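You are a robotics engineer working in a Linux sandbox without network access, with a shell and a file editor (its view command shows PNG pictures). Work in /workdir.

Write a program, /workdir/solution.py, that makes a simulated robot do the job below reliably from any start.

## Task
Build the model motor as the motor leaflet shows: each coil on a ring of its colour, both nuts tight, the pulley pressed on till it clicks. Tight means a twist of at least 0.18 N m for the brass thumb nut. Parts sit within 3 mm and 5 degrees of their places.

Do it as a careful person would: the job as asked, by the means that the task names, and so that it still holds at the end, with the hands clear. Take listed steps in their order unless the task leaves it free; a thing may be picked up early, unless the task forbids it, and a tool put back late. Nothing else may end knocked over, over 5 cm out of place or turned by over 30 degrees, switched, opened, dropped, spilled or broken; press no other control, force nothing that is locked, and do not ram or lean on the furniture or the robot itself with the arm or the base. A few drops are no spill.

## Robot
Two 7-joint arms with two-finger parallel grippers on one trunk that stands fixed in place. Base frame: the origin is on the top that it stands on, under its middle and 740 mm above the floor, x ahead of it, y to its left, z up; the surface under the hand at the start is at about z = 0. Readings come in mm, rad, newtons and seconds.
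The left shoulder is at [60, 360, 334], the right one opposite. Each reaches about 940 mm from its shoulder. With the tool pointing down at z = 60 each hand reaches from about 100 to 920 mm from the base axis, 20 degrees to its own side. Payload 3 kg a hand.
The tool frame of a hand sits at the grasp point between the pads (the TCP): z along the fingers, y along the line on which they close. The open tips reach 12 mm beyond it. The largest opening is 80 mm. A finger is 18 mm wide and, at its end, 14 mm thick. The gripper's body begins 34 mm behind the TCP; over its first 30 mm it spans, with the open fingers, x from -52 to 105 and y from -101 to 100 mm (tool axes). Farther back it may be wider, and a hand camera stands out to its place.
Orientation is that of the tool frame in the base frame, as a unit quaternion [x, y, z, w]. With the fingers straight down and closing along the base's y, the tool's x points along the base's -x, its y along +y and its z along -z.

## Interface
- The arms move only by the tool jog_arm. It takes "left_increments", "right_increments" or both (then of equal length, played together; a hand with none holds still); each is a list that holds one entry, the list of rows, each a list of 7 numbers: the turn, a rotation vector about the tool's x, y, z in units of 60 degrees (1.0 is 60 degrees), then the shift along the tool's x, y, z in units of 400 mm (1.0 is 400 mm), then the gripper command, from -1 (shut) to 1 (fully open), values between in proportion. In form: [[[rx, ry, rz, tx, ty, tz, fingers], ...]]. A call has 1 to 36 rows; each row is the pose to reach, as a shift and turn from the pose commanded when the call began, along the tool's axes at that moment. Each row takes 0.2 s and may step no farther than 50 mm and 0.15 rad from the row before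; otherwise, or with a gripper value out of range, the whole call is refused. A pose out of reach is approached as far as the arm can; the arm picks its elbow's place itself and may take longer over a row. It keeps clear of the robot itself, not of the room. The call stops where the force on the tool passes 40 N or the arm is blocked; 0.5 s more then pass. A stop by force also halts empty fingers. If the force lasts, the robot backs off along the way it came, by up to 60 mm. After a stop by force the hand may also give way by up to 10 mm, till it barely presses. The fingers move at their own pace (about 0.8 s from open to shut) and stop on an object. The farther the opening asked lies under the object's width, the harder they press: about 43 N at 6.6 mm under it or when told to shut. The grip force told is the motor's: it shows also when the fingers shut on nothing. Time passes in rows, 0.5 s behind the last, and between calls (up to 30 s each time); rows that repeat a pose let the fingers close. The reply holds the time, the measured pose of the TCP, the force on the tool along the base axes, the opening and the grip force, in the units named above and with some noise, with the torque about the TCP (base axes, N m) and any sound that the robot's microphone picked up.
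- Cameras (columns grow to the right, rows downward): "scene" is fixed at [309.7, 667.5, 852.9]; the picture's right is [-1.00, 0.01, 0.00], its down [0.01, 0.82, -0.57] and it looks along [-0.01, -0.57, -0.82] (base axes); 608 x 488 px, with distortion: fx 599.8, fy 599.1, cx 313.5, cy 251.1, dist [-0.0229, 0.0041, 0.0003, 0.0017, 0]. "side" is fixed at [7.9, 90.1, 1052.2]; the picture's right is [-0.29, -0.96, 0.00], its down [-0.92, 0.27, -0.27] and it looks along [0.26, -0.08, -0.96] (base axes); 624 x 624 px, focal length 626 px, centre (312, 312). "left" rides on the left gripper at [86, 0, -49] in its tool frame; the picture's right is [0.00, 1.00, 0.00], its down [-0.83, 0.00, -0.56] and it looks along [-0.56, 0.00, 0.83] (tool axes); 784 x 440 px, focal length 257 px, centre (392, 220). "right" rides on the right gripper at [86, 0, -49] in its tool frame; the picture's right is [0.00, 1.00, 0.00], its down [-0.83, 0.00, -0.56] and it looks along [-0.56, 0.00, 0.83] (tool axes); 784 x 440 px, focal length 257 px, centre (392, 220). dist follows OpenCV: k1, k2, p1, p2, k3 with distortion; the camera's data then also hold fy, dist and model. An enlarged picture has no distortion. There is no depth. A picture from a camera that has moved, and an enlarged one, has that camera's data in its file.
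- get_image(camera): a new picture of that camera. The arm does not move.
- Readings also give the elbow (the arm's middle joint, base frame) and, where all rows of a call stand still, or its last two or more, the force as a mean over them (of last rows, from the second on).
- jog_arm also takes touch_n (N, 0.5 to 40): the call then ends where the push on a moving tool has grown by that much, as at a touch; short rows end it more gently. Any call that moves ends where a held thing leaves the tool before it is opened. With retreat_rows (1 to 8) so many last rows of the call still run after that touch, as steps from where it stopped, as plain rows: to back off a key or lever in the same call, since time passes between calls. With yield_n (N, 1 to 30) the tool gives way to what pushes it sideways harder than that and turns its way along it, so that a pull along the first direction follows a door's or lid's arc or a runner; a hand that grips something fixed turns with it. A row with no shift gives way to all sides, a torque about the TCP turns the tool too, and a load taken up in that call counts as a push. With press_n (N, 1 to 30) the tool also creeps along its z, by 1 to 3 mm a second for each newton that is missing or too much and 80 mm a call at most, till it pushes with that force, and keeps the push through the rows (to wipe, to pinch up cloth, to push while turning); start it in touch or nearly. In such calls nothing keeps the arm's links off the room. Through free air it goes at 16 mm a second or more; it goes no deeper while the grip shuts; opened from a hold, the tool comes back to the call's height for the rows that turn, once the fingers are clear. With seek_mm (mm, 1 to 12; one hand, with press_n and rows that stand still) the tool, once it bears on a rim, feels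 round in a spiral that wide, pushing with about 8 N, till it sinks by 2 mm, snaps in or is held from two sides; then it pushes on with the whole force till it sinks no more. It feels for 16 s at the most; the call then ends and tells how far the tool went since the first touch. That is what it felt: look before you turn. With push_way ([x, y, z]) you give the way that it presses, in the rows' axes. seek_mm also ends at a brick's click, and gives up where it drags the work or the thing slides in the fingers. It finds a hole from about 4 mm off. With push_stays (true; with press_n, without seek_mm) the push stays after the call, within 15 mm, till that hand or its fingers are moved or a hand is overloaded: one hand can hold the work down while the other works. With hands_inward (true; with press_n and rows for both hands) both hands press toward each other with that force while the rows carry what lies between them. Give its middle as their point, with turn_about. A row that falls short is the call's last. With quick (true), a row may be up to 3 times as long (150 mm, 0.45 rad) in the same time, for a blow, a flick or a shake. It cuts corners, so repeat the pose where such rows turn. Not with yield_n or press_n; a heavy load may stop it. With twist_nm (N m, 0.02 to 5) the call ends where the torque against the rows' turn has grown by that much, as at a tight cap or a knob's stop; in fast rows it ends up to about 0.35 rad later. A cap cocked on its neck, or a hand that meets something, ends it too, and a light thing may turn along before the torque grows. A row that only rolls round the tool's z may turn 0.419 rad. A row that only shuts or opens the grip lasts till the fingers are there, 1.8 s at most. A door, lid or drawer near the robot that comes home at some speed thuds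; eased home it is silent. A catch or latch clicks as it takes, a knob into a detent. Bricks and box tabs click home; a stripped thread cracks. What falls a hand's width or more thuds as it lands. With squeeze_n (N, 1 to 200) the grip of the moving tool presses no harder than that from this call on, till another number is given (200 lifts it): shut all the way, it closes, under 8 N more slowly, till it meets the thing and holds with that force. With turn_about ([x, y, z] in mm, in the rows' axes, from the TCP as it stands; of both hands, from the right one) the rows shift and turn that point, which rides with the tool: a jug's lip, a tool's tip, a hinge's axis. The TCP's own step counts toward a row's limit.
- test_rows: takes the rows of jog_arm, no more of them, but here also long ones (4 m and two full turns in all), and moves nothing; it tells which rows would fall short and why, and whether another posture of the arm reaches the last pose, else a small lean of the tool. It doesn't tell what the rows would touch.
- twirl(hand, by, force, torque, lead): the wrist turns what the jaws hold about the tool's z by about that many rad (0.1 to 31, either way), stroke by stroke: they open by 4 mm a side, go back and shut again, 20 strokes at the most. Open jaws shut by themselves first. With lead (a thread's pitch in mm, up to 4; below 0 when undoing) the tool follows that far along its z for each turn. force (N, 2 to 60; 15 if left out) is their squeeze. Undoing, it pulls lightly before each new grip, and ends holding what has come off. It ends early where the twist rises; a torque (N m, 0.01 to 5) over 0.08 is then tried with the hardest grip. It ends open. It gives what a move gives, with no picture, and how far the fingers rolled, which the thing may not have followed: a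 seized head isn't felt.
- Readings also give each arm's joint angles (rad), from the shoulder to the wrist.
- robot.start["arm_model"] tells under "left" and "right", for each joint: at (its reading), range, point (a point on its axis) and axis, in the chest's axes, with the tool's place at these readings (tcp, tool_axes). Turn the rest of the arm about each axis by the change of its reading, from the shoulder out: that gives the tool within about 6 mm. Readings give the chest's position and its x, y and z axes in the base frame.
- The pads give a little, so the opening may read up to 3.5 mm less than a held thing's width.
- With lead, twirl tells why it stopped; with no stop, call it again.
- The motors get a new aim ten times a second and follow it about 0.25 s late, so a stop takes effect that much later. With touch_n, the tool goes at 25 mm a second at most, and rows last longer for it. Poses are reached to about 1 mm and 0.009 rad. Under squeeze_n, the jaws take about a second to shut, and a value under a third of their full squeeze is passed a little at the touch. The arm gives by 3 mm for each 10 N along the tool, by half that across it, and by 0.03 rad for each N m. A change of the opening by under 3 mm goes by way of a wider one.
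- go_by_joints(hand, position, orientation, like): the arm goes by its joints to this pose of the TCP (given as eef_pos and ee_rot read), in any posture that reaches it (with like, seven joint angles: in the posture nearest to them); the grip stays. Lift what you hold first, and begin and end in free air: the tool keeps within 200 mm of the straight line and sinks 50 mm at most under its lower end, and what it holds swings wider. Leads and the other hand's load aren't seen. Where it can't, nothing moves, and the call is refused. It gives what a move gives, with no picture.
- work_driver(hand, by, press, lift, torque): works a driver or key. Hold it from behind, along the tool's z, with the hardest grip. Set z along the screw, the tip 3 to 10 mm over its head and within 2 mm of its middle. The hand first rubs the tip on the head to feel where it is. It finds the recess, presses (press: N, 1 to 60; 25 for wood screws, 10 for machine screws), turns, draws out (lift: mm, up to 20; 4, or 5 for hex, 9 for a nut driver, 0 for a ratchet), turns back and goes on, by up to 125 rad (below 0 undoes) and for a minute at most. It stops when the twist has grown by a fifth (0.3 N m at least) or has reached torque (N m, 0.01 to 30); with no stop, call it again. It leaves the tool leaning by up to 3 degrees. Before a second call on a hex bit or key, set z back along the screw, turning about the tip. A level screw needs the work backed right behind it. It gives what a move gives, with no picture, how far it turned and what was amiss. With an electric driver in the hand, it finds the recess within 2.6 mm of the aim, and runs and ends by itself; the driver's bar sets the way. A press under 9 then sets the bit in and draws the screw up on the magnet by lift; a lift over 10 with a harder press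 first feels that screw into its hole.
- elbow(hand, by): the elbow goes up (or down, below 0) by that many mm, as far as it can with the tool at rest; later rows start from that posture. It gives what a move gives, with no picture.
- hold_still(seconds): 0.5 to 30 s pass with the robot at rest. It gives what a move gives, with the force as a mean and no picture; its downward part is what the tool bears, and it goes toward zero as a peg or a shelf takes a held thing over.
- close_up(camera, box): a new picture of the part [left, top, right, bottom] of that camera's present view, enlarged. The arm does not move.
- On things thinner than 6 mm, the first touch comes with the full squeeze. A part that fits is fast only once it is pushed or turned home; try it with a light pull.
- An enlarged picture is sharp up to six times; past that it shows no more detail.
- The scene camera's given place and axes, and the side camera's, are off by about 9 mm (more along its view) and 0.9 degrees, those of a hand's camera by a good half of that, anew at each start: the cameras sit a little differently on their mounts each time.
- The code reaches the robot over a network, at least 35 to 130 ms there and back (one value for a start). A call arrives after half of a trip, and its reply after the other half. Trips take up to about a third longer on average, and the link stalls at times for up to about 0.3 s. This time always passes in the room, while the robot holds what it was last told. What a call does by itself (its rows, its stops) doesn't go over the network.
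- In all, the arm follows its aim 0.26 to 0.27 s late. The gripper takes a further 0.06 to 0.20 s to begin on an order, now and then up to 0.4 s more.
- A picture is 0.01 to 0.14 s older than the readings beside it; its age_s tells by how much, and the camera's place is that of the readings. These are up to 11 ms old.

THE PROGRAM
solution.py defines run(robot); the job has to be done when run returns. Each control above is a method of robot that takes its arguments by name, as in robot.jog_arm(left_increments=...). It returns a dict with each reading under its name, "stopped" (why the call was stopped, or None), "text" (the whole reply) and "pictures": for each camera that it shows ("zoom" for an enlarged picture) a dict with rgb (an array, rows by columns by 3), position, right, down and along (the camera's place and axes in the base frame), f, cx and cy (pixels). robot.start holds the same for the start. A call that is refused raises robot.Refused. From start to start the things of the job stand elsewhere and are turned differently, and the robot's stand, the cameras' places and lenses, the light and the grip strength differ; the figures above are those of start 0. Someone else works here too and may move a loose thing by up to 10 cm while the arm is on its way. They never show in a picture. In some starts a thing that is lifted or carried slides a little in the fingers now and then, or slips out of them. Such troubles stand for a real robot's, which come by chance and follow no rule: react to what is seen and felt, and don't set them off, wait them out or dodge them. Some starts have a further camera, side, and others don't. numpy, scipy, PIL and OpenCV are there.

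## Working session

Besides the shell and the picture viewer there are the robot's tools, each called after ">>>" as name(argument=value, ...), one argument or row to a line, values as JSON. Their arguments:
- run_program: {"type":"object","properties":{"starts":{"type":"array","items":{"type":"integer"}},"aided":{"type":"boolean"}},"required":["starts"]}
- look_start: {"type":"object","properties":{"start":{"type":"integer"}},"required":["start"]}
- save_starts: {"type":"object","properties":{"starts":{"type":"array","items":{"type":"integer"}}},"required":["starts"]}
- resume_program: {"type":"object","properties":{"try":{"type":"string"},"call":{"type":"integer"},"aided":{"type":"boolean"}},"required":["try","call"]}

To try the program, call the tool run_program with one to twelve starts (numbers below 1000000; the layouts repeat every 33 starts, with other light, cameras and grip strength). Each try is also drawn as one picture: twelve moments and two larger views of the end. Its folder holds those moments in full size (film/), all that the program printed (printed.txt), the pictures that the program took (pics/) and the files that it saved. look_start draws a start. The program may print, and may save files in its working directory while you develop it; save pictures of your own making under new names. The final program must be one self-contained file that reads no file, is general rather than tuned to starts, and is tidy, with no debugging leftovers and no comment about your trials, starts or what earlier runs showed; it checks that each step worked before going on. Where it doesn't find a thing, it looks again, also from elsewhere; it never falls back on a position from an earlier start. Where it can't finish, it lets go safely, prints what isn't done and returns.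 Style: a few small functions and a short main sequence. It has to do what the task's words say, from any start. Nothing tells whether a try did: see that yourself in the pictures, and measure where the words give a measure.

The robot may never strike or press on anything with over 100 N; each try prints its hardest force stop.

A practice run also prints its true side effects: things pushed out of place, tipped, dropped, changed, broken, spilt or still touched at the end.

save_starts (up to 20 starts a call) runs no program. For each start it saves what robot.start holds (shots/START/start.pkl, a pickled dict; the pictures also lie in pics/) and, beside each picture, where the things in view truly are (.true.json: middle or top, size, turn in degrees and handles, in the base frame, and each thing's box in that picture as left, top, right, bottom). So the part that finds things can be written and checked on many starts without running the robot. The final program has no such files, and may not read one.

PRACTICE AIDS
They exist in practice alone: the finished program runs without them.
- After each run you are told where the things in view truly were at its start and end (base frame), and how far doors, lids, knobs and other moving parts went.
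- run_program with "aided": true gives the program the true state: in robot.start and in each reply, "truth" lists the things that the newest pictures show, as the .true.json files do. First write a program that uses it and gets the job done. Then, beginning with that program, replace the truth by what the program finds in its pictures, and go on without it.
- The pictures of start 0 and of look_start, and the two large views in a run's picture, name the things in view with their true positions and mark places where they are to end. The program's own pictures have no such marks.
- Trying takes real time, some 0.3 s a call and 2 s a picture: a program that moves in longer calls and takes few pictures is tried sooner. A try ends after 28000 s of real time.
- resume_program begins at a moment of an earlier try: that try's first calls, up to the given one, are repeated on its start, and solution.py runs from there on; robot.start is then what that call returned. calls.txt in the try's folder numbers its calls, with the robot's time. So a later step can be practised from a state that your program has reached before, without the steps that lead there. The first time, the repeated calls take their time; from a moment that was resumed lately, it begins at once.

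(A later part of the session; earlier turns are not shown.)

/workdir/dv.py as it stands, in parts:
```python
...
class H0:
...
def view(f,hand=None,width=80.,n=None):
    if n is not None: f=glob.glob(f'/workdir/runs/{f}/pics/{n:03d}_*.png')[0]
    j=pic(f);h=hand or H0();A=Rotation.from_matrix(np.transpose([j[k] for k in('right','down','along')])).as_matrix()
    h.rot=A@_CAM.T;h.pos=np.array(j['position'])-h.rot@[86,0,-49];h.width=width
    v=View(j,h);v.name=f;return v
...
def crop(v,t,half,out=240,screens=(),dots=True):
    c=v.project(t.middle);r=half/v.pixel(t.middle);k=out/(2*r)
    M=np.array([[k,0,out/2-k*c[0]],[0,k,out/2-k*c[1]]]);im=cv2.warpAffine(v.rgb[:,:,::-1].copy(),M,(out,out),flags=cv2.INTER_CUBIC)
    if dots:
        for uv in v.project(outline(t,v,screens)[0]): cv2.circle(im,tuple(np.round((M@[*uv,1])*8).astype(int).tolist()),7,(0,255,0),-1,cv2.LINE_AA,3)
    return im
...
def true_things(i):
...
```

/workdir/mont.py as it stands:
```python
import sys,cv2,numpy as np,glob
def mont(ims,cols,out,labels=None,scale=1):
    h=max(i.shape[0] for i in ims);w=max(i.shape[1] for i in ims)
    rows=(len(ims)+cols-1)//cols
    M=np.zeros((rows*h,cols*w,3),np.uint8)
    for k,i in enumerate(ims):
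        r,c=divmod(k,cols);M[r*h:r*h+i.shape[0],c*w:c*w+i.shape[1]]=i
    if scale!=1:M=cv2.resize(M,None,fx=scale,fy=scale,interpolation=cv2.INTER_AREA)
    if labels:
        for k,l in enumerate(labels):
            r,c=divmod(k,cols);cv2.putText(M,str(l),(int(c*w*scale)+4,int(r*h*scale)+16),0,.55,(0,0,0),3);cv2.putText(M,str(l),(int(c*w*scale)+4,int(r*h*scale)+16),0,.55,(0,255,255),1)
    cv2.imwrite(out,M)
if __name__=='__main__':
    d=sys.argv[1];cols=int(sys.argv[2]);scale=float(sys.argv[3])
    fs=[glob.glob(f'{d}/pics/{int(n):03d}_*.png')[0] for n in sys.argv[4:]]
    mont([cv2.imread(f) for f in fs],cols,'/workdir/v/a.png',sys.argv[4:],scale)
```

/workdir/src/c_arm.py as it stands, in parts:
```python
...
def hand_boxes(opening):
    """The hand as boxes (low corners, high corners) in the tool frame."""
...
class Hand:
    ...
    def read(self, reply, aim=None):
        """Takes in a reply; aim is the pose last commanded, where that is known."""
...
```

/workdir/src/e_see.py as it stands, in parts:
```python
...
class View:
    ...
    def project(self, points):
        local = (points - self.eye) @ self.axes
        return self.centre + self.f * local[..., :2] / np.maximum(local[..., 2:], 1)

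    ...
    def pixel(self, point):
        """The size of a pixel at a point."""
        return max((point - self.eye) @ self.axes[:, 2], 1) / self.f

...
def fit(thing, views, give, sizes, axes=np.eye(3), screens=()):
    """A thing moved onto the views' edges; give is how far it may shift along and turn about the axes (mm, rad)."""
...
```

```bash
cd /workdir && cat src/a_head.py src/b_kit.py src/c_arm.py
```

```text
"""Builds the model motor of the leaflet with two arms, guided by the hand cameras and by touch.

Lengths are in mm and the base frame, unless said otherwise. A pose is a position and a rotation matrix.
"""
from dataclasses import dataclass, field, replace
from functools import cache

import cv2
import numpy as np
from scipy.ndimage import gaussian_filter1d
from scipy.spatial.distance import cdist
from scipy.spatial.transform import Rotation

UP = np.array([0.0, 0.0, 1.0])


class Trouble(Exception):
    """A step did not work."""


def unit(v):
    return v / (np.linalg.norm(v, axis=-1, keepdims=True) + 1e-12)


def turn(axis, degrees):
    return Rotation.from_euler(axis, degrees, degrees=True).as_matrix()


def spin(vector):
    return Rotation.from_rotvec(vector).as_matrix()


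def swing(a, b):
    """The shortest rotation that takes direction a to direction b."""
    return Rotation.align_vectors([b], [a])[0].as_matrix()


def angle(a, b):
    return np.degrees(np.arccos(np.clip(np.dot(unit(a), unit(b)), -1, 1)))


def gap(a, b):
    """The distance between two points as seen from above."""
    return np.linalg.norm((np.asarray(a) - b)[..., :2], axis=-1)


def pointing(yaw, tilt=0.0):
    """Fingers down, turned about the vertical, then leant so that the camera rises."""
    return turn("z", yaw) @ np.diag([-1.0, 1.0, -1.0]) @ turn("y", tilt)


def ring(radius, count):
    t = np.linspace(0, 2 * np.pi, count, endpoint=False)
    return radius * np.stack([np.cos(t), np.sin(t), 0 * t], 1)


# ---------------------------------------------------------------- the kit

PLATE_TOP, CORE_TOP, STUD_TOP, BRIDGE_SEAT = 20.0, 46.0, 100.0, 80.0
CORES = ring(44, 6)
STUDS = np.array([[0.0, 85.0, 0.0], [0.0, -85.0, 0.0]])
MAGNETS = ring(44, 8)
STAND_TOP = 20.0


@dataclass(frozen=True)
class Shape:
    """Upright cylinders (x, y, radius, bottom, top), a block (half x, half y, top) and flat marks (x, y, radius, z)."""
    rods: tuple = ()
    block: tuple = ()
    marks: tuple = ()
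    grip: tuple = ()  # the width between the pads, and the height of the pads' middle


def turned(*steps, bore, grip):
    return Shape(tuple((0, 0, *s) for s in steps), (), ((0, 0, bore, 0), (0, 0, bore, steps[-1][2])), grip)


COIL = turned((15, 0, 2), (14, 2, 22), (15, 22, 24), bore=6.2, grip=(30, 21))
SHAPES = {
    "red coil": COIL, "yellow coil": COIL, "blue coil": COIL,
    "bush": turned((8, 0, 8), (12, 8, 18), bore=4.9, grip=(24, 18.5)),
    "nut": turned((7, 0, 4), (13, 4, 15), bore=3.3, grip=(26, 14)),
    "pulley": turned((17, 0, 3), (13, 3, 13), (17, 13, 16), bore=3.6, grip=(34, 10.5)),
    "spacer": turned((8, 0, 60), bore=4.0, grip=(16, 49)),
    "rotor": Shape(((0, 0, 4, 0, 16), (0, 0, 11, 16, 63), (0, 0, 58, 37, 43), (0, 0, 4, 63, 92), (0, 0, 3, 92, 104)),
                   grip=(8, 82)),
    "bridge": Shape((), (16, 100, 10), ((0, 0, 8.5, 10), (0, 85, 3.8, 10), (0, -85, 3.8, 10)), (32, 10.5)),
    "plate": Shape(tuple((x, y, 5, PLATE_TOP, CORE_TOP) for x, y, _ in CORES)
                   + tuple((x, y, 3, PLATE_TOP, STUD_TOP) for x, y, _ in STUDS), (75, 105, PLATE_TOP),
                   tuple((x, y, 18.2, PLATE_TOP) for x, y, _ in CORES)),
    "stand": Shape((), (92.5, 95, STAND_TOP)),
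}


@dataclass(eq=False)
class Thing:
    """A thing of the kit; its origin is the middle of its foot when it stands as in the leaflet."""
    kind: str
    pos: np.ndarray
    rot: np.ndarray = field(default_factory=lambda: np.eye(3))
    score: float = 0.0

    @property
    def shape(self):
        return SHAPES[self.kind]

    @property
    def axis(self):
        return self.rot[:, 2]

    @property
    def middle(self):
        return self.at([0, 0, height(self.shape) / 2])

    def at(self, points):
        return self.pos + np.asarray(points, float) @ self.rot.T

    def moved(self, pos, rot):
        """The same thing, given in the frame that has this pose."""
        return Thing(self.kind, pos + rot @ self.pos, rot @ self.rot, self.score)


def height(shape):
    return max([rod[4] for rod in shape.rods] + list(shape.block[2:]))


@cache
def skin(shape):
    """Points all over a shape's surface."""
    points = []
    for x, y, radius, bottom, top in shape.rods:
        for z in np.linspace(bottom, top, int((top - bottom) / 7) + 2):
            points.append(ring(radius, max(8, int(radius * 1.3))) + [x, y, z])
        points += [ring(r, int(r) + 1) + [x, y, top] for r in np.arange(0, radius - 4, 8)]
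    if shape.block:
        a, b, top = shape.block
        x, y = np.meshgrid(np.linspace(-a, a, int(a / 4) + 1), np.linspace(-b, b, int(b / 4) + 1))
        grid = np.stack([x.ravel(), y.ravel(), 0 * x.ravel()], 1)
        rim = grid[(abs(grid[:, 0]) == a) | (abs(grid[:, 1]) == b)]
        points += [grid + top * UP, rim + top / 2 * UP, rim]
    return np.concatenate(points)


# ---------------------------------------------------------------- arms and hands

PAD = np.array([0.0, 0.0, 3.0])  # the pads' middle in the tool frame


def hand_boxes(opening):
    """The hand as boxes (low corners, high corners) in the tool frame."""
    w = opening / 2
    boxes = [(-20, -102, -112, 20, 102, -34), (-32, -60, -112, 32, 60, -70), (-53, -17, -84, 0, 17, -45),
             (74, -16, -84, 109, 16, -48), (0, -8, -98, 80, 8, -68), (-47, -92, -150, 47, 92, -107)]
    for out, back, front in ((15, -6, 12), (21, -14, -6), (27, -34, -14)):
        boxes += [(-10, w, back, 10, w + out, front), (-10, -w - out, back, 10, -w, front)]
    boxes = np.array(boxes, float)
    return boxes[:, :3], boxes[:, 3:]


def clearance(pos, rot, boxes, cloud, cap=30.0):
    """How far boxes carried at a pose keep from the points of a cloud; below 0 they reach into it."""
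    low, high = boxes
    local = (cloud - pos) @ rot
    local = local[((local > low.min(0) - cap) & (local < high.max(0) + cap)).all(1)]
    over = np.maximum(low - local[:, None], local[:, None] - high)
    return (np.linalg.norm(np.maximum(over, 0), axis=2) + np.minimum(over.max(2), 0)).min(initial=cap)


def lowest(pos, rot, boxes):
    return pos[2] + np.minimum(boxes[0] * rot[2], boxes[1] * rot[2]).sum(1).min()


class Chain:
    """An arm's kinematics, for many postures at once."""

    def __init__(self, model, chest):
        self.zero = np.array(model["at"])
        self.low, self.high = np.array(model["range"]).T
        self.points, self.axes = np.array(model["point"]) + chest, unit(np.array(model["axis"]))
        self.tcp, self.tool = np.array(model["tcp"]) + chest, np.array(model["tool_axes"]).T
        self.shoulder = self.points[0]

    def forward(self, q):
        rot, shift, points, axes = np.tile(np.eye(3), (len(q), 1, 1)), 0.0, [], []
        for k in range(7):
            points.append(rot @ self.points[k] + shift)
            axes.append(rot @ self.axes[k])
            rot = rot @ spin((q[:, k] - self.zero[k])[:, None] * self.axes[k])
            shift = points[-1] - rot @ self.points[k]
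        return rot @ self.tcp + shift, rot @ self.tool, np.stack(points, 1), np.stack(axes, 1)

    def strain(self, q):
        """How far each joint is toward its stop, from -1 to 1."""
        return (2 * q - self.low - self.high) / (self.high - self.low)

    def solve(self, pos, rot, q, steps=40):
        """Postures near q for these poses, kept off the stops, and which of them reach."""
        for step in range(steps):
            now, facing, points, axes = self.forward(q)
            error = np.c_[(pos - now) / 300, Rotation.from_matrix(rot @ facing.transpose(0, 2, 1)).as_rotvec()]
            columns = np.concatenate([np.cross(axes, now[:, None] - points) / 300, axes], 2)
            jacobian = columns.transpose(0, 2, 1)
            inverse = columns @ np.linalg.inv(jacobian @ columns + 1e-3 * np.eye(6))
            ease = -0.2 * self.strain(q) ** 9 * (step < steps - 6)
            change = ease + (inverse @ (error[..., None] - jacobian @ ease[..., None]))[..., 0]
            change *= np.minimum(1, 0.4 / (abs(change).max(1, keepdims=True) + 1e-9))
            q = np.clip(q + change, self.low + 0.03, self.high - 0.03)
        return q, np.linalg.norm(error, axis=1) < 0.006

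    def seeds(self, pos):
        """Postures to search from: the elbow up or to either side, each with two rolls of the wrist."""
        away = pos - self.shoulder
        bearing = np.arctan2(away[:, 1], away[:, 0]) * np.sign(self.axes[0, 2])
        table = [(a, b, c, 2.4, d, e, roll) for roll in (-2.2, 0.6) for a, b, c, d, e in (
            (0, 0, 0, 0, 0.9), (-0.9, -0.8, 0.9, 0.7, 0.9), (0.9, -0.8, -0.9, -0.7, 0.9))]
        return np.array(table)[None] + bearing[:, None, None] * np.eye(7)[0]


class Hand:
    """One arm with its gripper and camera, and the last readings of them."""

    def __init__(self, robot, side):
        self.robot, self.side = robot, side
        self.chain = Chain(robot.start["arm_model"][side], np.array(robot.start["chest position"]))
        self.mount = np.zeros(6)  # the camera's turn and shift from its given place
        self.calibrated = False
        self.held = None  # the held thing, in the tool frame
        self.opening = 80.0
        self.read(robot.start)

    def read(self, reply, aim=None):
        """Takes in a reply; aim is the pose last commanded, where that is known."""
        self.pos = np.array(reply[f"{self.side}_eef_pos"])
        self.rot = Rotation.from_quat(reply[f"{self.side}_ee_rot"]).as_matrix()
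        self.q = np.array(reply[f"{self.side}_joint angles"])
        self.force = np.array(reply[f"{self.side}_contact_force"])
        self.width = reply[f"{self.side}_width"]
        self.aim = aim if aim and np.linalg.norm(aim[0] - self.pos) < 5 else (self.pos, self.rot)
        return reply

    def rows(self, pos, rot, step=40.0, rest=0):
        shift = self.aim[1].T @ (pos - self.aim[0])
        twist = Rotation.from_matrix(self.aim[1].T @ rot).as_rotvec()
        count = int(min(max(np.linalg.norm(shift) / step, np.linalg.norm(twist) / 0.14) + 1, 36 - rest))
        parts = np.minimum(np.arange(1, count + rest + 1) / count, 1)
        rows = [[*(t * twist / np.radians(60)), *(t * shift / 400), self.opening / 40 - 1] for t in parts]
        return {f"{self.side}_increments": [np.array(rows).tolist()]}

    def jog(self, pos=None, rot=None, step=40.0, rest=0, **options):
        """Goes straight to a pose; what is left out of it stays as it is."""
        start = self.aim[0]
        pos, rot = start if pos is None else pos, self.aim[1] if rot is None else rot
        reply = self.robot.jog_arm(**self.rows(pos, rot, step, rest), **options)
        if "press_n" in options or "yield_n" in options:
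            return self.read(reply)
        if reply["stopped"]:
            way = unit(pos - start)
            pos = start + way * np.dot(reply[f"{self.side}_eef_pos"] - start, way)
        return self.read(reply, (pos, rot))

    def can_jog(self, pos, rot):
        return f"{self.side} hand would fall short" not in self.robot.test_rows(**self.rows(pos, rot))

    def fingers(self, opening, **options):
        self.opening = float(np.clip(opening, 0, 80))
        return self.jog(**options)

    def go(self, pos, rot, q=None):
        """Goes to a pose by the joints, which is also the most exact way; False if the robot refuses."""
        try:
            reply = self.robot.go_by_joints(hand=self.side, position=pos.tolist(),
                                            orientation=Rotation.from_matrix(rot).as_quat().tolist(),
                                            like=(self.q if q is None else q).tolist())
        except self.robot.Refused:
            return False
        self.read(reply, (pos, rot))
        return np.linalg.norm(self.pos - pos) < 8

    def boxes(self):
        """The hand and what it holds, as boxes."""
        low, high = hand_boxes(self.width)
        if self.held:
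            points = self.held.at(skin(self.held.shape))
            low, high = np.vstack([low, points.min(0)]), np.vstack([high, points.max(0)])
        return low, high
```

```bash
cd /workdir && cat src/d_plan.py src/e_see.py src/dev.py exp/v1.py
```

```text
# ---------------------------------------------------------------- planning moves

@dataclass(eq=False)
class Plan:
    """A working pose of a hand, the place over it from which it is approached, and the posture there."""
    hand: Hand
    pos: np.ndarray
    rot: np.ndarray
    over: np.ndarray
    cost: float = 0.0
    q: np.ndarray = None


def robot_cloud(hands):
    """The robot's own fixed parts: the mast, and the arms' pedestals and shoulders."""
    mast = Shape(((0, 0, 50, 0, 110), (-30, 0, 35, 110, 500), (25, 0, 35, 70, 125)))
    pedestal = Shape(((-35, 0, 95, 0, 30), (0, 0, 72, 0, 270), (0, 0, 120, 270, 400)))
    return np.vstack([skin(mast)] + [skin(pedestal) + hand.chain.shoulder * [1, 1, 0] for hand in hands])


def arm_clearance(joints, cloud, cap=30.0):
    """How far the wrist and the forearm keep from a cloud, given the joints' points."""
    balls = np.array([joints[5], (joints[5] + joints[6]) / 2, 0.7 * joints[5] + 0.3 * joints[3], joints[3]])
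    near = cloud[cloud[:, 2] > balls[:, 2].min() - 90]
    return (cdist(near, balls) - 60).min(initial=cap)


def with_room(plans, opening, cloud, least=1.0):
    """Those plans that leave the hand room on its way in, with the lack of room added to their cost."""
    boxes, found = hand_boxes(opening), []
    near = cloud[gap(cloud, plans[0].pos) < 260] if plans else cloud
    for plan in plans:
        if lowest(plan.pos, plan.rot, boxes) > 0.8:
            room = min(clearance(plan.pos + rise * UP, plan.rot, boxes, near) for rise in (0, 30))
            if room >= least:
                plan.cost += 60 / (room + 3)
                found.append(plan)
    return found


def reachable(plans, cloud, roll_room=0.0):
    """Those plans that their arm reaches, each with its best posture; the cheapest first."""
    found = []
    for hand in {plan.hand for plan in plans}:
        own, chain = [plan for plan in plans if plan.hand is hand], hand.chain
        seeds = chain.seeds(np.array([plan.pos for plan in own]))
        each = seeds.shape[1]
        pos, rot, over = (np.repeat([getattr(p, key) for p in own], each, 0) for key in ("pos", "rot", "over"))
        q, good = chain.solve(pos, rot, seeds.reshape(-1, 7))
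        q_over, good_over = chain.solve(over, rot, q, steps=16)
        strain = np.maximum(abs(chain.strain(q)), abs(chain.strain(q_over)))
        strain[:, 6] += roll_room
        cost = (8 * (strain ** 12).sum(1) + 2 * abs(q[:, 2]) + 2 * abs(q[:, 4]) + 0.4 * abs(q_over - hand.q).max(1)
                + 2 * abs(q_over - q).max(1))
        cost[~(good & good_over)] = np.inf
        joints, joints_over = chain.forward(q)[2], chain.forward(q_over)[2]
        for k, plan in enumerate(own):
            best = k * each + cost[k * each:(k + 1) * each].argmin()
            if np.isfinite(cost[best]):
                room = min(arm_clearance(j[best], cloud) for j in (joints, joints_over))
                plan.q, plan.cost = q_over[best], plan.cost + cost[best] + 0.3 * (30 - room)
                found += [plan] if room > 0 else []
    return sorted(found, key=lambda plan: plan.cost)


def route_clearance(hand, postures, cloud):
    """The least room that the hand has when the joints go evenly from one posture to the next."""
    legs = [np.linspace(a, b, int(abs(b - a).max() * 10) + 3)[1:-1] for a, b in zip(postures, postures[1:])]
    pos, rot, joints, _ = hand.chain.forward(np.vstack(legs))
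    boxes = hand.boxes()
    return min(min(clearance(p, r, boxes, cloud), lowest(p, r, boxes), arm_clearance(j, cloud) + 10)
               for p, r, j in zip(pos, rot, joints))


def steadied(chain, start, end, depth=2):
    """The stops after start, with more put in where the joints' even way would tip a held thing."""
    (pos,), (rot,), _, _ = chain.forward((start[2] + end[2])[None] / 2)
    up = unit(start[1][2] + end[1][2])
    if depth == 0 or angle(rot[2], up) < 7:
        return [end]
    pos[2], rot = max(pos[2], (start[0][2] + end[0][2]) / 2), swing(rot @ up, UP) @ rot
    (q,), (good,) = chain.solve(pos[None], rot[None], (start[2] + end[2])[None] / 2, steps=16)
    if not good:
        return [end]
    return steadied(chain, start, (pos, rot, q), depth - 1) + steadied(chain, (pos, rot, q), end, depth - 1)


def routes(hand, goal):
    """Ways to a goal (position, rotation, posture) as lists of such stops: the direct one, then ever higher ones."""
    start = hand.pos, hand.rot, hand.q
    for level in (0, 150, 200, 260, 340, 420):
        stops = [start]
        for pos, rot, q in (start, goal):
            for outward in (0, 50, 100) if pos[2] < level - 20 else ():
                raised = pos * [1, 1, 0] + level * UP + outward * unit((pos - hand.chain.shoulder) * [1, 1, 0])
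                (posture,), (good,) = hand.chain.solve(raised[None], rot[None], q[None], steps=16)
                if good:
                    stops.append((raised, rot, posture))
                    break
        legs = zip(stops, stops[1:] + [goal])
        yield [stop for a, b in legs for stop in (steadied(hand.chain, a, b) if hand.held else [b])]


def travel(plan, cloud):
    """Takes the hand to the place over a plan by the lowest way that is clear; False if there is none."""
    hand = plan.hand
    ends = min(clearance(p, r, hand.boxes(), cloud) for p, r in ((hand.pos, hand.rot), (plan.over, plan.rot)))
    for stops in routes(hand, (plan.over, plan.rot, plan.q)):
        if route_clearance(hand, [hand.q] + [stop[2] for stop in stops], cloud) > min(22, ends - 3):
            return all(hand.go(*stop) for stop in stops)
    return False


# ---------------------------------------------------------------- seeing: outlines against edges

class View:
    """A picture from a hand's camera."""

    def __init__(self, picture, hand):
        self.hand, self.rgb, self.f = hand, np.ascontiguousarray(picture["rgb"], np.uint8), picture["f"]
        self.centre = np.array([picture["cx"], picture["cy"]]) - 0.5
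        self.place = np.array(picture["position"], float)
        self.given = Rotation.from_matrix(np.transpose([picture[k] for k in ("right", "down", "along")])).as_matrix()
        self.tool, self.fingers = (hand.pos, hand.rot), hand_boxes(hand.width)
        self.fields = {}
        self.remount()

    def remount(self):
        self.eye, self.axes = self.place + self.given @ self.hand.mount[:3], self.given @ spin(self.hand.mount[3:])

    def project(self, points):
        local = (points - self.eye) @ self.axes
        return self.centre + self.f * local[..., :2] / np.maximum(local[..., 2:], 1)

    def rays(self, pixels):
        flat = (pixels - self.centre) / self.f
        return np.concatenate([flat, np.ones_like(flat[..., :1])], -1) @ self.axes.T

    def inside(self, pixels):
        return ((pixels > 3) & (pixels < np.array(self.rgb.shape[1::-1]) - 4)).all(-1)

    def shows(self, points):
        """Which points are in the picture and not behind the fingers."""
        pos, rot = self.tool
        return self.inside(self.project(points)) & ~behind_boxes((points - pos) @ rot, (self.eye - pos) @ rot,
                                                                 *self.fingers)

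    def pixel(self, point):
        """The size of a pixel at a point."""
        return max((point - self.eye) @ self.axes[:, 2], 1) / self.f

    def shrink(self, point, size):
        """The factor by which to shrink the picture for pixels of about that size at a point."""
        return 2 ** (max(0, round(2 * np.log2(size / self.pixel(point)))) / 2)

    def edges(self, shrink):
        """Each pixel's contrast, and the contrast times the cosine and the sine of twice its direction."""
        if shrink not in self.fields:
            image = cv2.resize(self.rgb, None, fx=1 / shrink, fy=1 / shrink, interpolation=cv2.INTER_AREA)
            image = cv2.GaussianBlur(image.astype(np.float32), (0, 0), 0.6)
            level = 16 * (image.max(2, keepdims=True) + 40)
            x, y = (cv2.Scharr(image, -1, *way) / level for way in ((1, 0), (0, 1)))
            xx, yy, xy = (x * x).sum(2), (y * y).sum(2), (x * y).sum(2)
            strength = np.sqrt(xx + yy) + 1e-6
            self.fields[shrink] = np.dstack([strength, (xx - yy) / strength, 2 * xy / strength])
        return self.fields[shrink]

    def across(self, pixels, normals, shrink):
        """The contrast at pixels, and how much of it runs along the normals (from -1 to 1)."""
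        field = sample(self.edges(shrink), (pixels + 0.5) / shrink - 0.5)
        x, y = normals[..., 0], normals[..., 1]
        return field[..., 0], (field[..., 1] * (x * x - y * y) + field[..., 2] * 2 * x * y) / (field[..., 0] + 1e-9)


def sample(image, pixels):
    return cv2.remap(image, pixels.astype(np.float32), None, cv2.INTER_LINEAR)


def behind_boxes(points, eye, low, high):
    a, b = ((bound - points[:, None]) / (eye - points + 1e-9)[:, None] for bound in (low, high))
    return (np.maximum(np.minimum(a, b).max(2), 0) < np.minimum(np.maximum(a, b).min(2), 1)).any(1)


def behind(points, eye, thing):
    """Which points a thing hides from an eye."""
    points, eye = (points - thing.pos) @ thing.rot, (eye - thing.pos) @ thing.rot
    hidden = np.zeros(len(points), bool)
    if thing.shape.rods:
        rods, way = np.array(thing.shape.rods, float), (eye - points + 1e-9)[:, None]
        off, flat = points[:, None, :2] - rods[:, :2], (way[..., :2] ** 2).sum(2)
        middle = -(off * way[..., :2]).sum(2) / flat
        half = np.sqrt(np.maximum(middle ** 2 - ((off ** 2).sum(2) - (rods[:, 2] - 0.1) ** 2) / flat, 0))
        a, b = ((z - points[:, 2:]) / way[..., 2] for z in (rods[:, 3] + 0.1, rods[:, 4] - 0.1))
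        enter, leave = np.maximum(middle - half, np.minimum(a, b)), np.minimum(middle + half, np.maximum(a, b))
        hidden |= (np.maximum(enter, 0) < np.minimum(leave, 1)).any(1)
    if thing.shape.block:
        x, y, top = thing.shape.block
        hidden |= behind_boxes(points, eye, np.array([[-x, -y, 0]]) + 0.1, np.array([[x, y, top]]) - 0.1)
    return hidden


def line(a, b):
    """Points along a line, each with the stretch of line that it stands for."""
    a, b = np.array(a, float), np.array(b, float)
    count = int(np.linalg.norm(b - a) ** 0.6) + 1
    return np.c_[a + (np.arange(count)[:, None] + 0.5) / count * (b - a), np.tile((b - a) / count, (count, 1))]


@cache
def rims(shape):
    """A shape's sharp edges and marks, in the form that line gives."""
    parts = []
    for x, y, radius, z in [(*rod[:3], z) for rod in shape.rods for z in rod[3:]] + list(shape.marks):
        points = ring(radius, int(7 * radius ** 0.5))
        parts.append(np.c_[points + [x, y, z], np.cross(UP, points) * 2 * np.pi / len(points)])
    if shape.block:
        a, b, top = shape.block
        corners = [(a, b), (-a, b), (-a, -b), (a, -b), (a, b)]
        parts += [line((*p, z), (*q, z)) for p, q in zip(corners, corners[1:]) for z in (0, top)]
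    return np.vstack(parts)


def outline(thing, view, screens=()):
    """The edges that a thing should show in a view: their points, their normals in the picture, their lengths there."""
    eye, parts = (view.eye - thing.pos) @ thing.rot, [rims(thing.shape)]
    for x, y, radius, bottom, top in thing.shape.rods:
        bearing, reach = np.arctan2(eye[1] - y, eye[0] - x), gap(eye, np.array([x, y, 0]))
        for side in (-1, 1) if reach > radius and top - bottom > 4 else ():
            t = bearing + side * np.arccos(radius / reach)
            foot = x + radius * np.cos(t), y + radius * np.sin(t)
            parts.append(line((*foot, bottom), (*foot, top)))
    edges = np.vstack(parts)
    points, stretches = thing.at(edges[:, :3]), edges[:, 3:] @ thing.rot.T
    seen = view.shows(points)
    for screen in (thing, *screens):
        seen &= ~behind(points, view.eye, screen)
    along = view.project(points[seen] + stretches[seen] / 2) - view.project(points[seen] - stretches[seen] / 2)
    return points[seen], unit(along)[:, ::-1] * [1, -1], np.linalg.norm(along, axis=1)


def agreement(thing, view, shifts, size, screens=()):
    """For each shift of a thing, how well a view's edges follow its outline; and the outline's length in mm."""
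    points, normals, lengths = outline(thing, view, screens)
    if len(points) < 8:
        return np.zeros(len(shifts)), 0.0
    contrast, along = view.across(view.project(points + shifts[:, None]), normals, view.shrink(thing.middle, size))
    return (along * contrast / (contrast + FAINT)) @ lengths / lengths.sum(), lengths.sum() * view.pixel(thing.middle)


def misfits(thing, view, size, screens=()):
    """For the outline's points: how far off the nearest edge is (pixels), its weight, and the pull per mm of a shift."""
    points, normals, lengths = outline(thing, view, screens)
    if len(points) < 8:
        return np.zeros((0, 3)), np.zeros(0), np.zeros(0), np.zeros((0, 3))
    shrink, pixels, steps = view.shrink(thing.middle, size), view.project(points), np.arange(-3, 3.1, 0.5)
    contrast, along = view.across(pixels[:, None] + steps[:, None] * shrink * normals[:, None], normals[:, None], shrink)
    profile = gaussian_filter1d(contrast * np.maximum(along, 0), 1.0, axis=1, mode="nearest")
    before, here, after = profile[:, :-2], profile[:, 1:-1], profile[:, 2:]
    merit = (here > before) * (here >= after) * here / (here + FAINT) * np.exp(-steps[1:-1] ** 2 / 8)
    best = np.arange(len(points)), merit.argmax(1)
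    offsets = steps[1:-1][best[1]] + 0.25 * (before - after)[best] / ((before - 2 * here + after)[best] - 1e-9)
    slope = np.c_[normals, -((pixels - view.centre) / view.f * normals).sum(1)] @ view.axes.T
    pull = slope * view.f / shrink / ((points - view.eye) @ view.axes[:, 2:])
    return points, np.clip(offsets, -3, 3), merit[best] * np.minimum(lengths / shrink / 3, 1), pull


def robust_step(jacobian, offsets, weights, give, gone):
    """The change that best removes offsets, where each unknown may give so much and has gone so far already."""
    change, stiffness = np.zeros(len(give)), 1 / (np.asarray(give, float) + 1e-6) ** 2
    for spread in (1.5, 0.8, 0.5, 0.4):
        weighted = jacobian.T * weights / (1 + ((offsets - jacobian @ change) / spread) ** 2)
        change = np.linalg.solve(weighted @ jacobian + np.diag(stiffness), weighted @ offsets - stiffness * gone)
    return change


def fit(thing, views, give, sizes, axes=np.eye(3), screens=()):
    """A thing moved onto the views' edges; give is how far it may shift along and turn about the axes (mm, rad)."""
    thing, gone = replace(thing), np.zeros(6)
    for size in sizes:
        points, offsets, weights, pull = map(np.concatenate, zip(*[misfits(thing, v, size, screens) for v in views]))
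        middle = thing.middle
        jacobian = np.c_[pull @ axes, np.cross(points - middle, pull) @ axes]
        change = robust_step(jacobian, offsets, weights, give, gone)
        gone, twist = gone + change, spin(axes @ change[3:])
        thing.pos, thing.rot = middle + axes @ change[:3] + twist @ (thing.pos - middle), twist @ thing.rot
    scores, lengths = np.transpose([np.hstack(agreement(thing, v, np.zeros((1, 3)), sizes[-1], screens)) for v in views])
    thing.score = scores @ lengths / (lengths.sum() + 10)
    return thing


FAINT = 0.05  # the contrast of an edge that counts half


# ---- development only
import time as _time
_LOG = open("log.txt", "w")
np.set_printoptions(suppress=True, precision=1, linewidth=200)
def log(*a):
    print(*a, file=_LOG, flush=True)
class Spy:
    def __init__(self, robot):
        self._r = robot; self.start = robot.start; self.Refused = robot.Refused; self.n = 0; self.t = 0
    def __getattr__(self, name):
        def call(**kw):
            side = kw.get("hand") or kw.get("camera") or ("left" if "left_increments" in kw else "right")
            args = {k: v for k, v in kw.items() if not k.endswith("increments") and k not in ("hand", "camera", "like", "orientation", "position")}
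            self.n += 1
            try:
                r = getattr(self._r, name)(**kw)
            except self.Refused as e:
                self.n -= 1
                log(f"  #{self.n} {name} {side} REFUSED {e}", np.round(kw.get("position", 0)), np.round(kw.get("like", 0), 2).tolist()); raise
            extra = [l for l in r["text"].split("\n") if not l.startswith(("left_", "right_", "chest", "time_s", "left joints", "right joints", "head", "taken")) and "has an f" not in l and "stops so far" not in l]
            extra = [l.replace("the force on the tool changed by as much as was asked; the commanded pose now lies on the row's line, as far along as the tool got", "TOUCH") for l in extra]
            if "time_s" in r:
                rows = kw.get(side + "_increments")
                d = np.array(rows[0][-1][3:6]) * 400 if rows else ""
                dq = f"dq {abs(np.array(kw['like']) - r[side + '_joint angles']).max():.2f}" if "like" in kw else ""
                log(f"  #{self.n} t{r['time_s']} {name} {side[0]} {d} {args or ''} -> {r[side + '_eef_pos']} F{r[side + '_contact_force']} T{r[side + '_wrist_torque'][2]} w{r[side + '_width']} g{r[side + '_grip_force']} {dq}", extra or "")
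            else:
                for p in r["pictures"].values(): p["call"] = self.n
                log(f"  #{self.n} {name} {side[0]} {args or ''}", extra or "")
            return r
        return call
import sys;sys.path.insert(0,'/workdir')
from dv import *
# calibrate right camera on run 006, then fit the close-ups of the parts
def calib(h,views,plate,sizes=(3,2,1.4,1,.6,.4,.3,.3)):
    gone=np.zeros(12)
    for size in sizes:
        J,O,W=[],[],[]
        for v in views:
            p,o,w,g=misfits(plate,v,size)
            J.append(np.c_[g,np.cross(p-plate.pos,g),-g@v.axes,-np.cross(p-v.eye,g)@v.axes]);O.append(o);W.append(w)
        J,O,W=map(np.concatenate,(J,O,W))
        c=robust_step(J,O,W,[50,50,2,0,0,.2,8,8,8,.02,.02,.02],gone);gone+=c
        plate.pos=plate.pos+c[:3];plate.rot=spin(c[3:6])@plate.rot;h.mount=h.mount+c[6:]
        for v in views:v.remount()
        print(size,h.mount[:3],h.mount[3:]*1000,plate.pos,np.degrees(np.arctan2(plate.rot[1,0],plate.rot[0,0])).round(2),np.sqrt((W*O**2).sum()/W.sum()).round(2))
if __name__=='__main__':
    print([os.path.basename(f) for f in sorted(glob.glob('runs/006_start0/pics/*.png'))])
    h=H0();vs=[view(f,h) for f in sorted(glob.glob('runs/006_start0/pics/*.png')) if 5<int(os.path.basename(f)[:3])<24]
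    plate=Thing('plate',np.array([315.,30,0]));t=time.time();calib(h,vs,plate);print(time.time()-t)
    mont([draw(v,[plate]) for v in vs[:6]],2,'v/a.png')
```

```bash
cd /workdir && python3 - <<'E'
import re
s=open('src/c_arm.py').read()
old=s[s.index('def hand_boxes'):s.index('def clearance')]
new='''def hand_boxes(opening):
    """The hand as boxes (low corners, high corners) in the tool frame; the fingers and the body come first."""
    w, boxes = opening / 2, []
    for out, back, front in ((15, -6, 12), (21, -14, -6), (27, -34, -14)):
        boxes += [(-10, w, back, 10, w + out, front), (-10, -w - out, back, 10, -w, front)]
    boxes += [(-20, -102, -112, 20, 102, -34), (-32, -60, -112, 32, 60, -70), (-53, -17, -84, 0, 17, -45),
              (74, -16, -84, 109, 16, -48), (0, -8, -98, 80, 8, -68), (-47, -92, -150, 47, 92, -107)]
    boxes = np.array(boxes, float)
    return boxes[:, :3], boxes[:, 3:]


'''
open('src/c_arm.py','w').write(s.replace(old,new))
s=open('src/e_see.py').read()
s=s.replace("self.tool, self.fingers = (hand.pos, hand.rot), hand_boxes(hand.width)","self.tool, self.fingers = (hand.pos, hand.rot), [corners[:7] for corners in hand_boxes(hand.width)]")
open('src/e_see.py','w').write(s)
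E
cat > mk.sh <<'E'
#!/bin/bash
# mk.sh exp.py : dev build
cd /workdir; cat src/[a-z]_*.py src/dev.py "$@" > solution.py; python3 -m py_compile solution.py && echo built
E
python3 exp/v1.py
```

```text
['000_left.png', '000_right.png', '000_scene.png', '000_side.png', '006_zoom.png', '008_zoom.png', '011_zoom.png', '013_zoom.png', '015_zoom.png', '018_zoom.png', '020_zoom.png', '023_zoom.png', '026_zoom.png', '029_zoom.png', '031_zoom.png', '034_zoom.png', '037_zoom.png', '039_zoom.png', '046_zoom.png', '049_zoom.png', '052_zoom.png', '054_zoom.png', '057_zoom.png', '060_zoom.png', '061_zoom.png', '063_zoom.png', '064_zoom.png', '067_zoom.png', '069_left.png', '070_zoom.png']
3 [ 0.84  0.14 -2.06] [-10.79   7.07   6.39] [315.53  30.04   0.35] -0.84 1.16
2 [ 1.42  0.75 -1.45] [-9.86  6.95 -4.86] [315.28  30.08   0.2 ] -0.21 0.55
1.4 [ 1.47  0.71 -1.99] [-10.12   6.97  -8.38] [315.26  30.08   0.31] 0.01 0.54
1 [ 1.42  0.67 -2.36] [-10.27   7.17  -8.89] [315.22  30.08   0.4 ] 0.01 0.57
0.6 [ 1.36  0.59 -2.72] [-10.42   7.33  -8.67] [315.21  30.07   0.41] -0.03 0.71
0.4 [ 1.31  0.57 -2.93] [-10.48   7.49  -9.06] [315.21  30.06   0.46] -0.01 0.76
0.3 [ 1.28  0.56 -2.99] [-10.52   7.57  -9.2 ] [315.2   30.05   0.47] -0.01 0.79
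0.3 [ 1.28  0.55 -3.  ] [-10.52   7.59  -9.27] [315.2   30.05   0.48] -0.0 0.79
0.705087423324585
```

View /workdir/v/a.png

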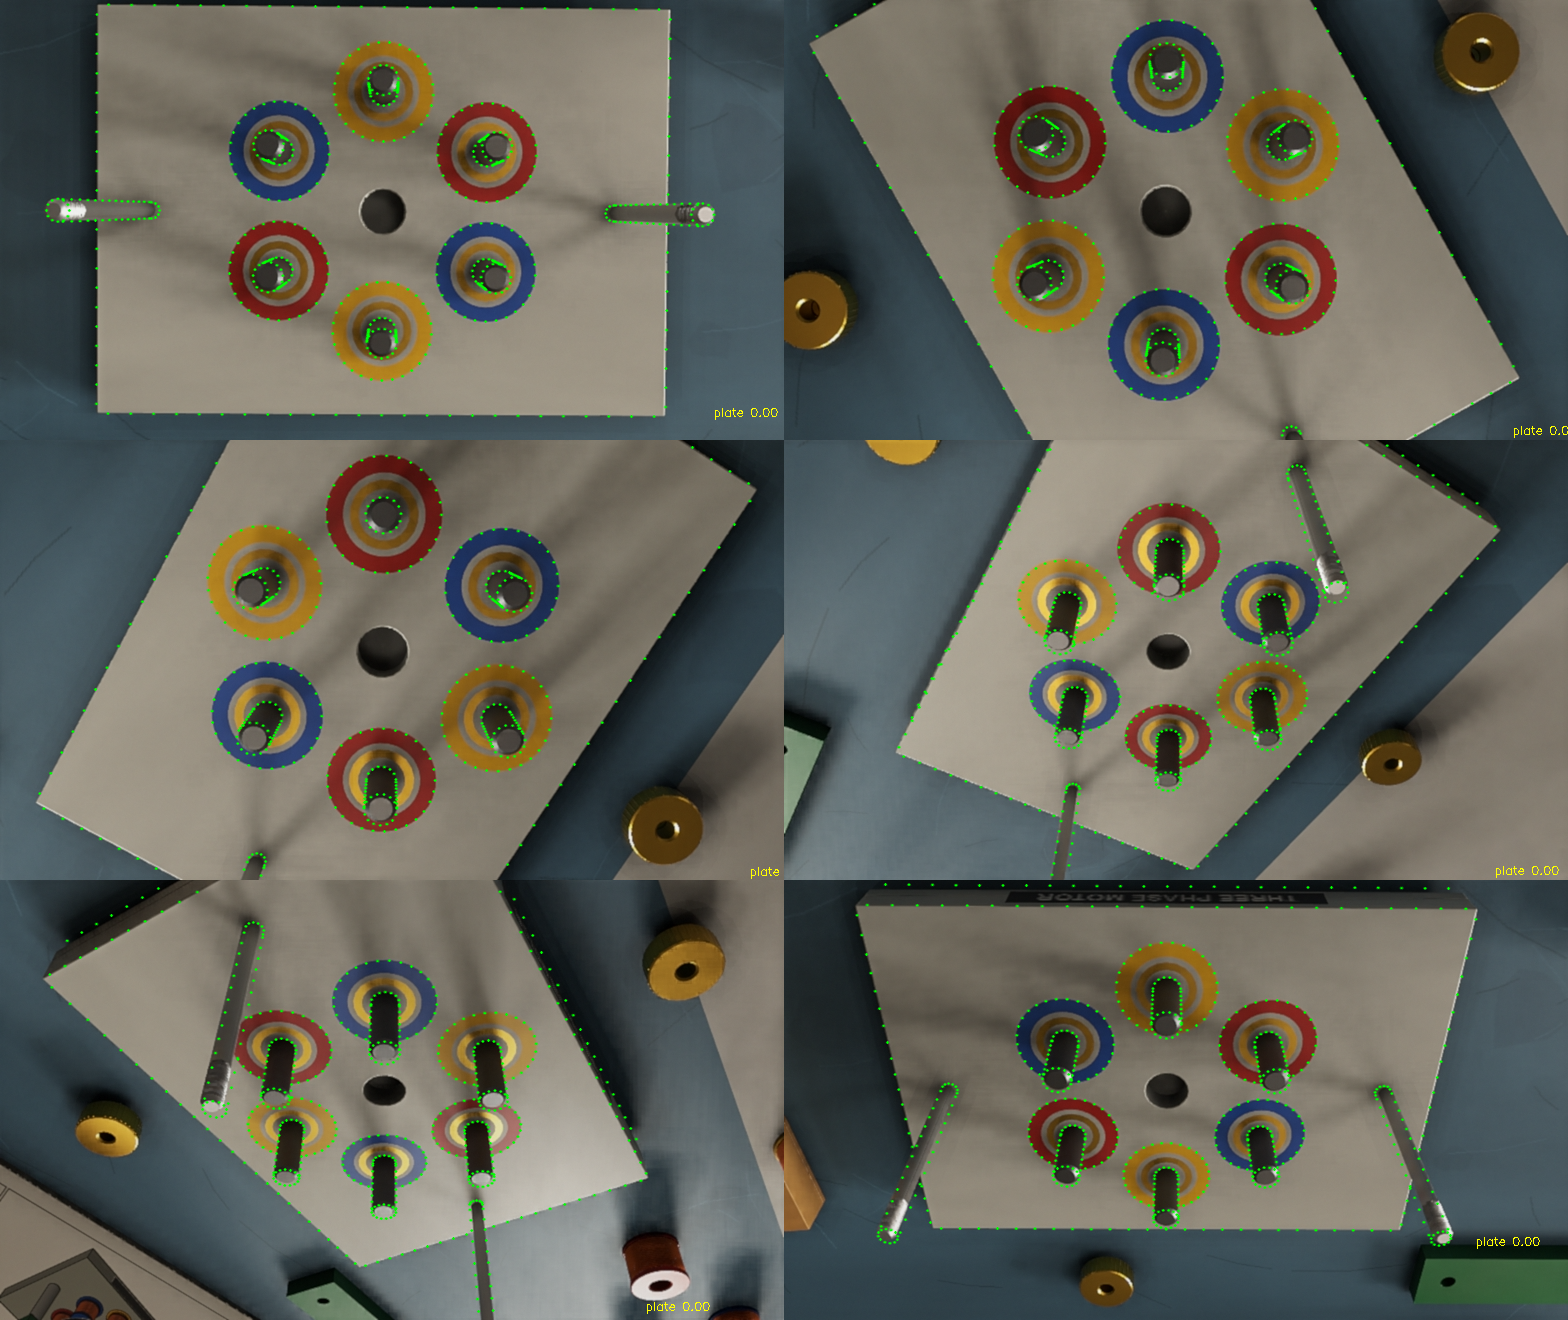

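```bash
cd /workdir && cat > exp/v2.py <<'E'
import sys;sys.path.insert(0,'/workdir')
from dv import *
h=H0([1.3,.57,-2.9,-.0105,.0075,-.0091])
T=true_things(0)
for t in T: print(t.kind,t.pos)
ims=[]
for f in sorted(glob.glob('runs/006_start0/pics/*_zoom.png')):
    n=int(os.path.basename(f)[:3])
    if not 25<n<58: continue
    v=view(f,h)
    t=min(T,key=lambda t:np.linalg.norm(v.project(t.middle)-[392,220]))
    g=fit(t,[v],[5,5,0,0,0,.1*(t.kind=='bridge')],(1.5,1,.6,.4,.3))
    print(n,t.kind,g.pos,g.score.round(2),v.pixel(t.middle).round(2),v.rgb.shape)
    ims.append(crop(v,g,{'rotor':80,'bridge':110,'spacer':42}.get(t.kind,26),390))
mont(ims,4,'v/a.png')
E
python3 exp/v2.py
```

```text
bridge [435. 255.   0.]
pulley [251. 396.   0.]
blue coil [297. 331.   0.]
blue coil [237. 322.   0.]
nut [197.  35.   0.]
nut [436.   1.   0.]
bush [ 460. -228.    0.]
bush [192. -99.   0.]
rotor [ 342. -253.    4.]
red coil [493. 323.   0.]
red coil [259. 221.   0.]
spacer [ 251. -303.   20.]
spacer [ 354. -155.   20.]
yellow coil [172. 171.   0.]
yellow coil [462. 393.   0.]
26 rotor [ 342.5  -253.17    4.  ] 0.7 0.34 (440, 784, 3)
29 rotor [ 342.39 -253.2     4.  ] 0.79 0.37 (440, 784, 3)
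31 bush [192.4 -98.6  -0. ] 0.62 0.14 (440, 784, 3)
34 bush [191.94 -99.65  -0.  ] 0.59 0.14 (440, 784, 3)
37 spacer [ 353.89 -154.81   20.  ] 0.79 0.23 (440, 784, 3)
39 bush [ 460.02 -227.71   -0.  ] 0.66 0.16 (440, 784, 3)
46 red coil [259.83 219.86   0.  ] 0.17 0.14 (440, 784, 3)
49 pulley [250.78 396.73  -0.  ] 0.1 0.13 (440, 784, 3)
52 bridge [436.68 255.77  -0.  ] 0.41 0.43 (440, 784, 3)
54 nut [196.79  35.4    0.  ] 0.25 0.16 (440, 784, 3)
57 yellow coil [173.5  171.27  -0.  ] 0.17 0.16 (440, 784, 3)
```

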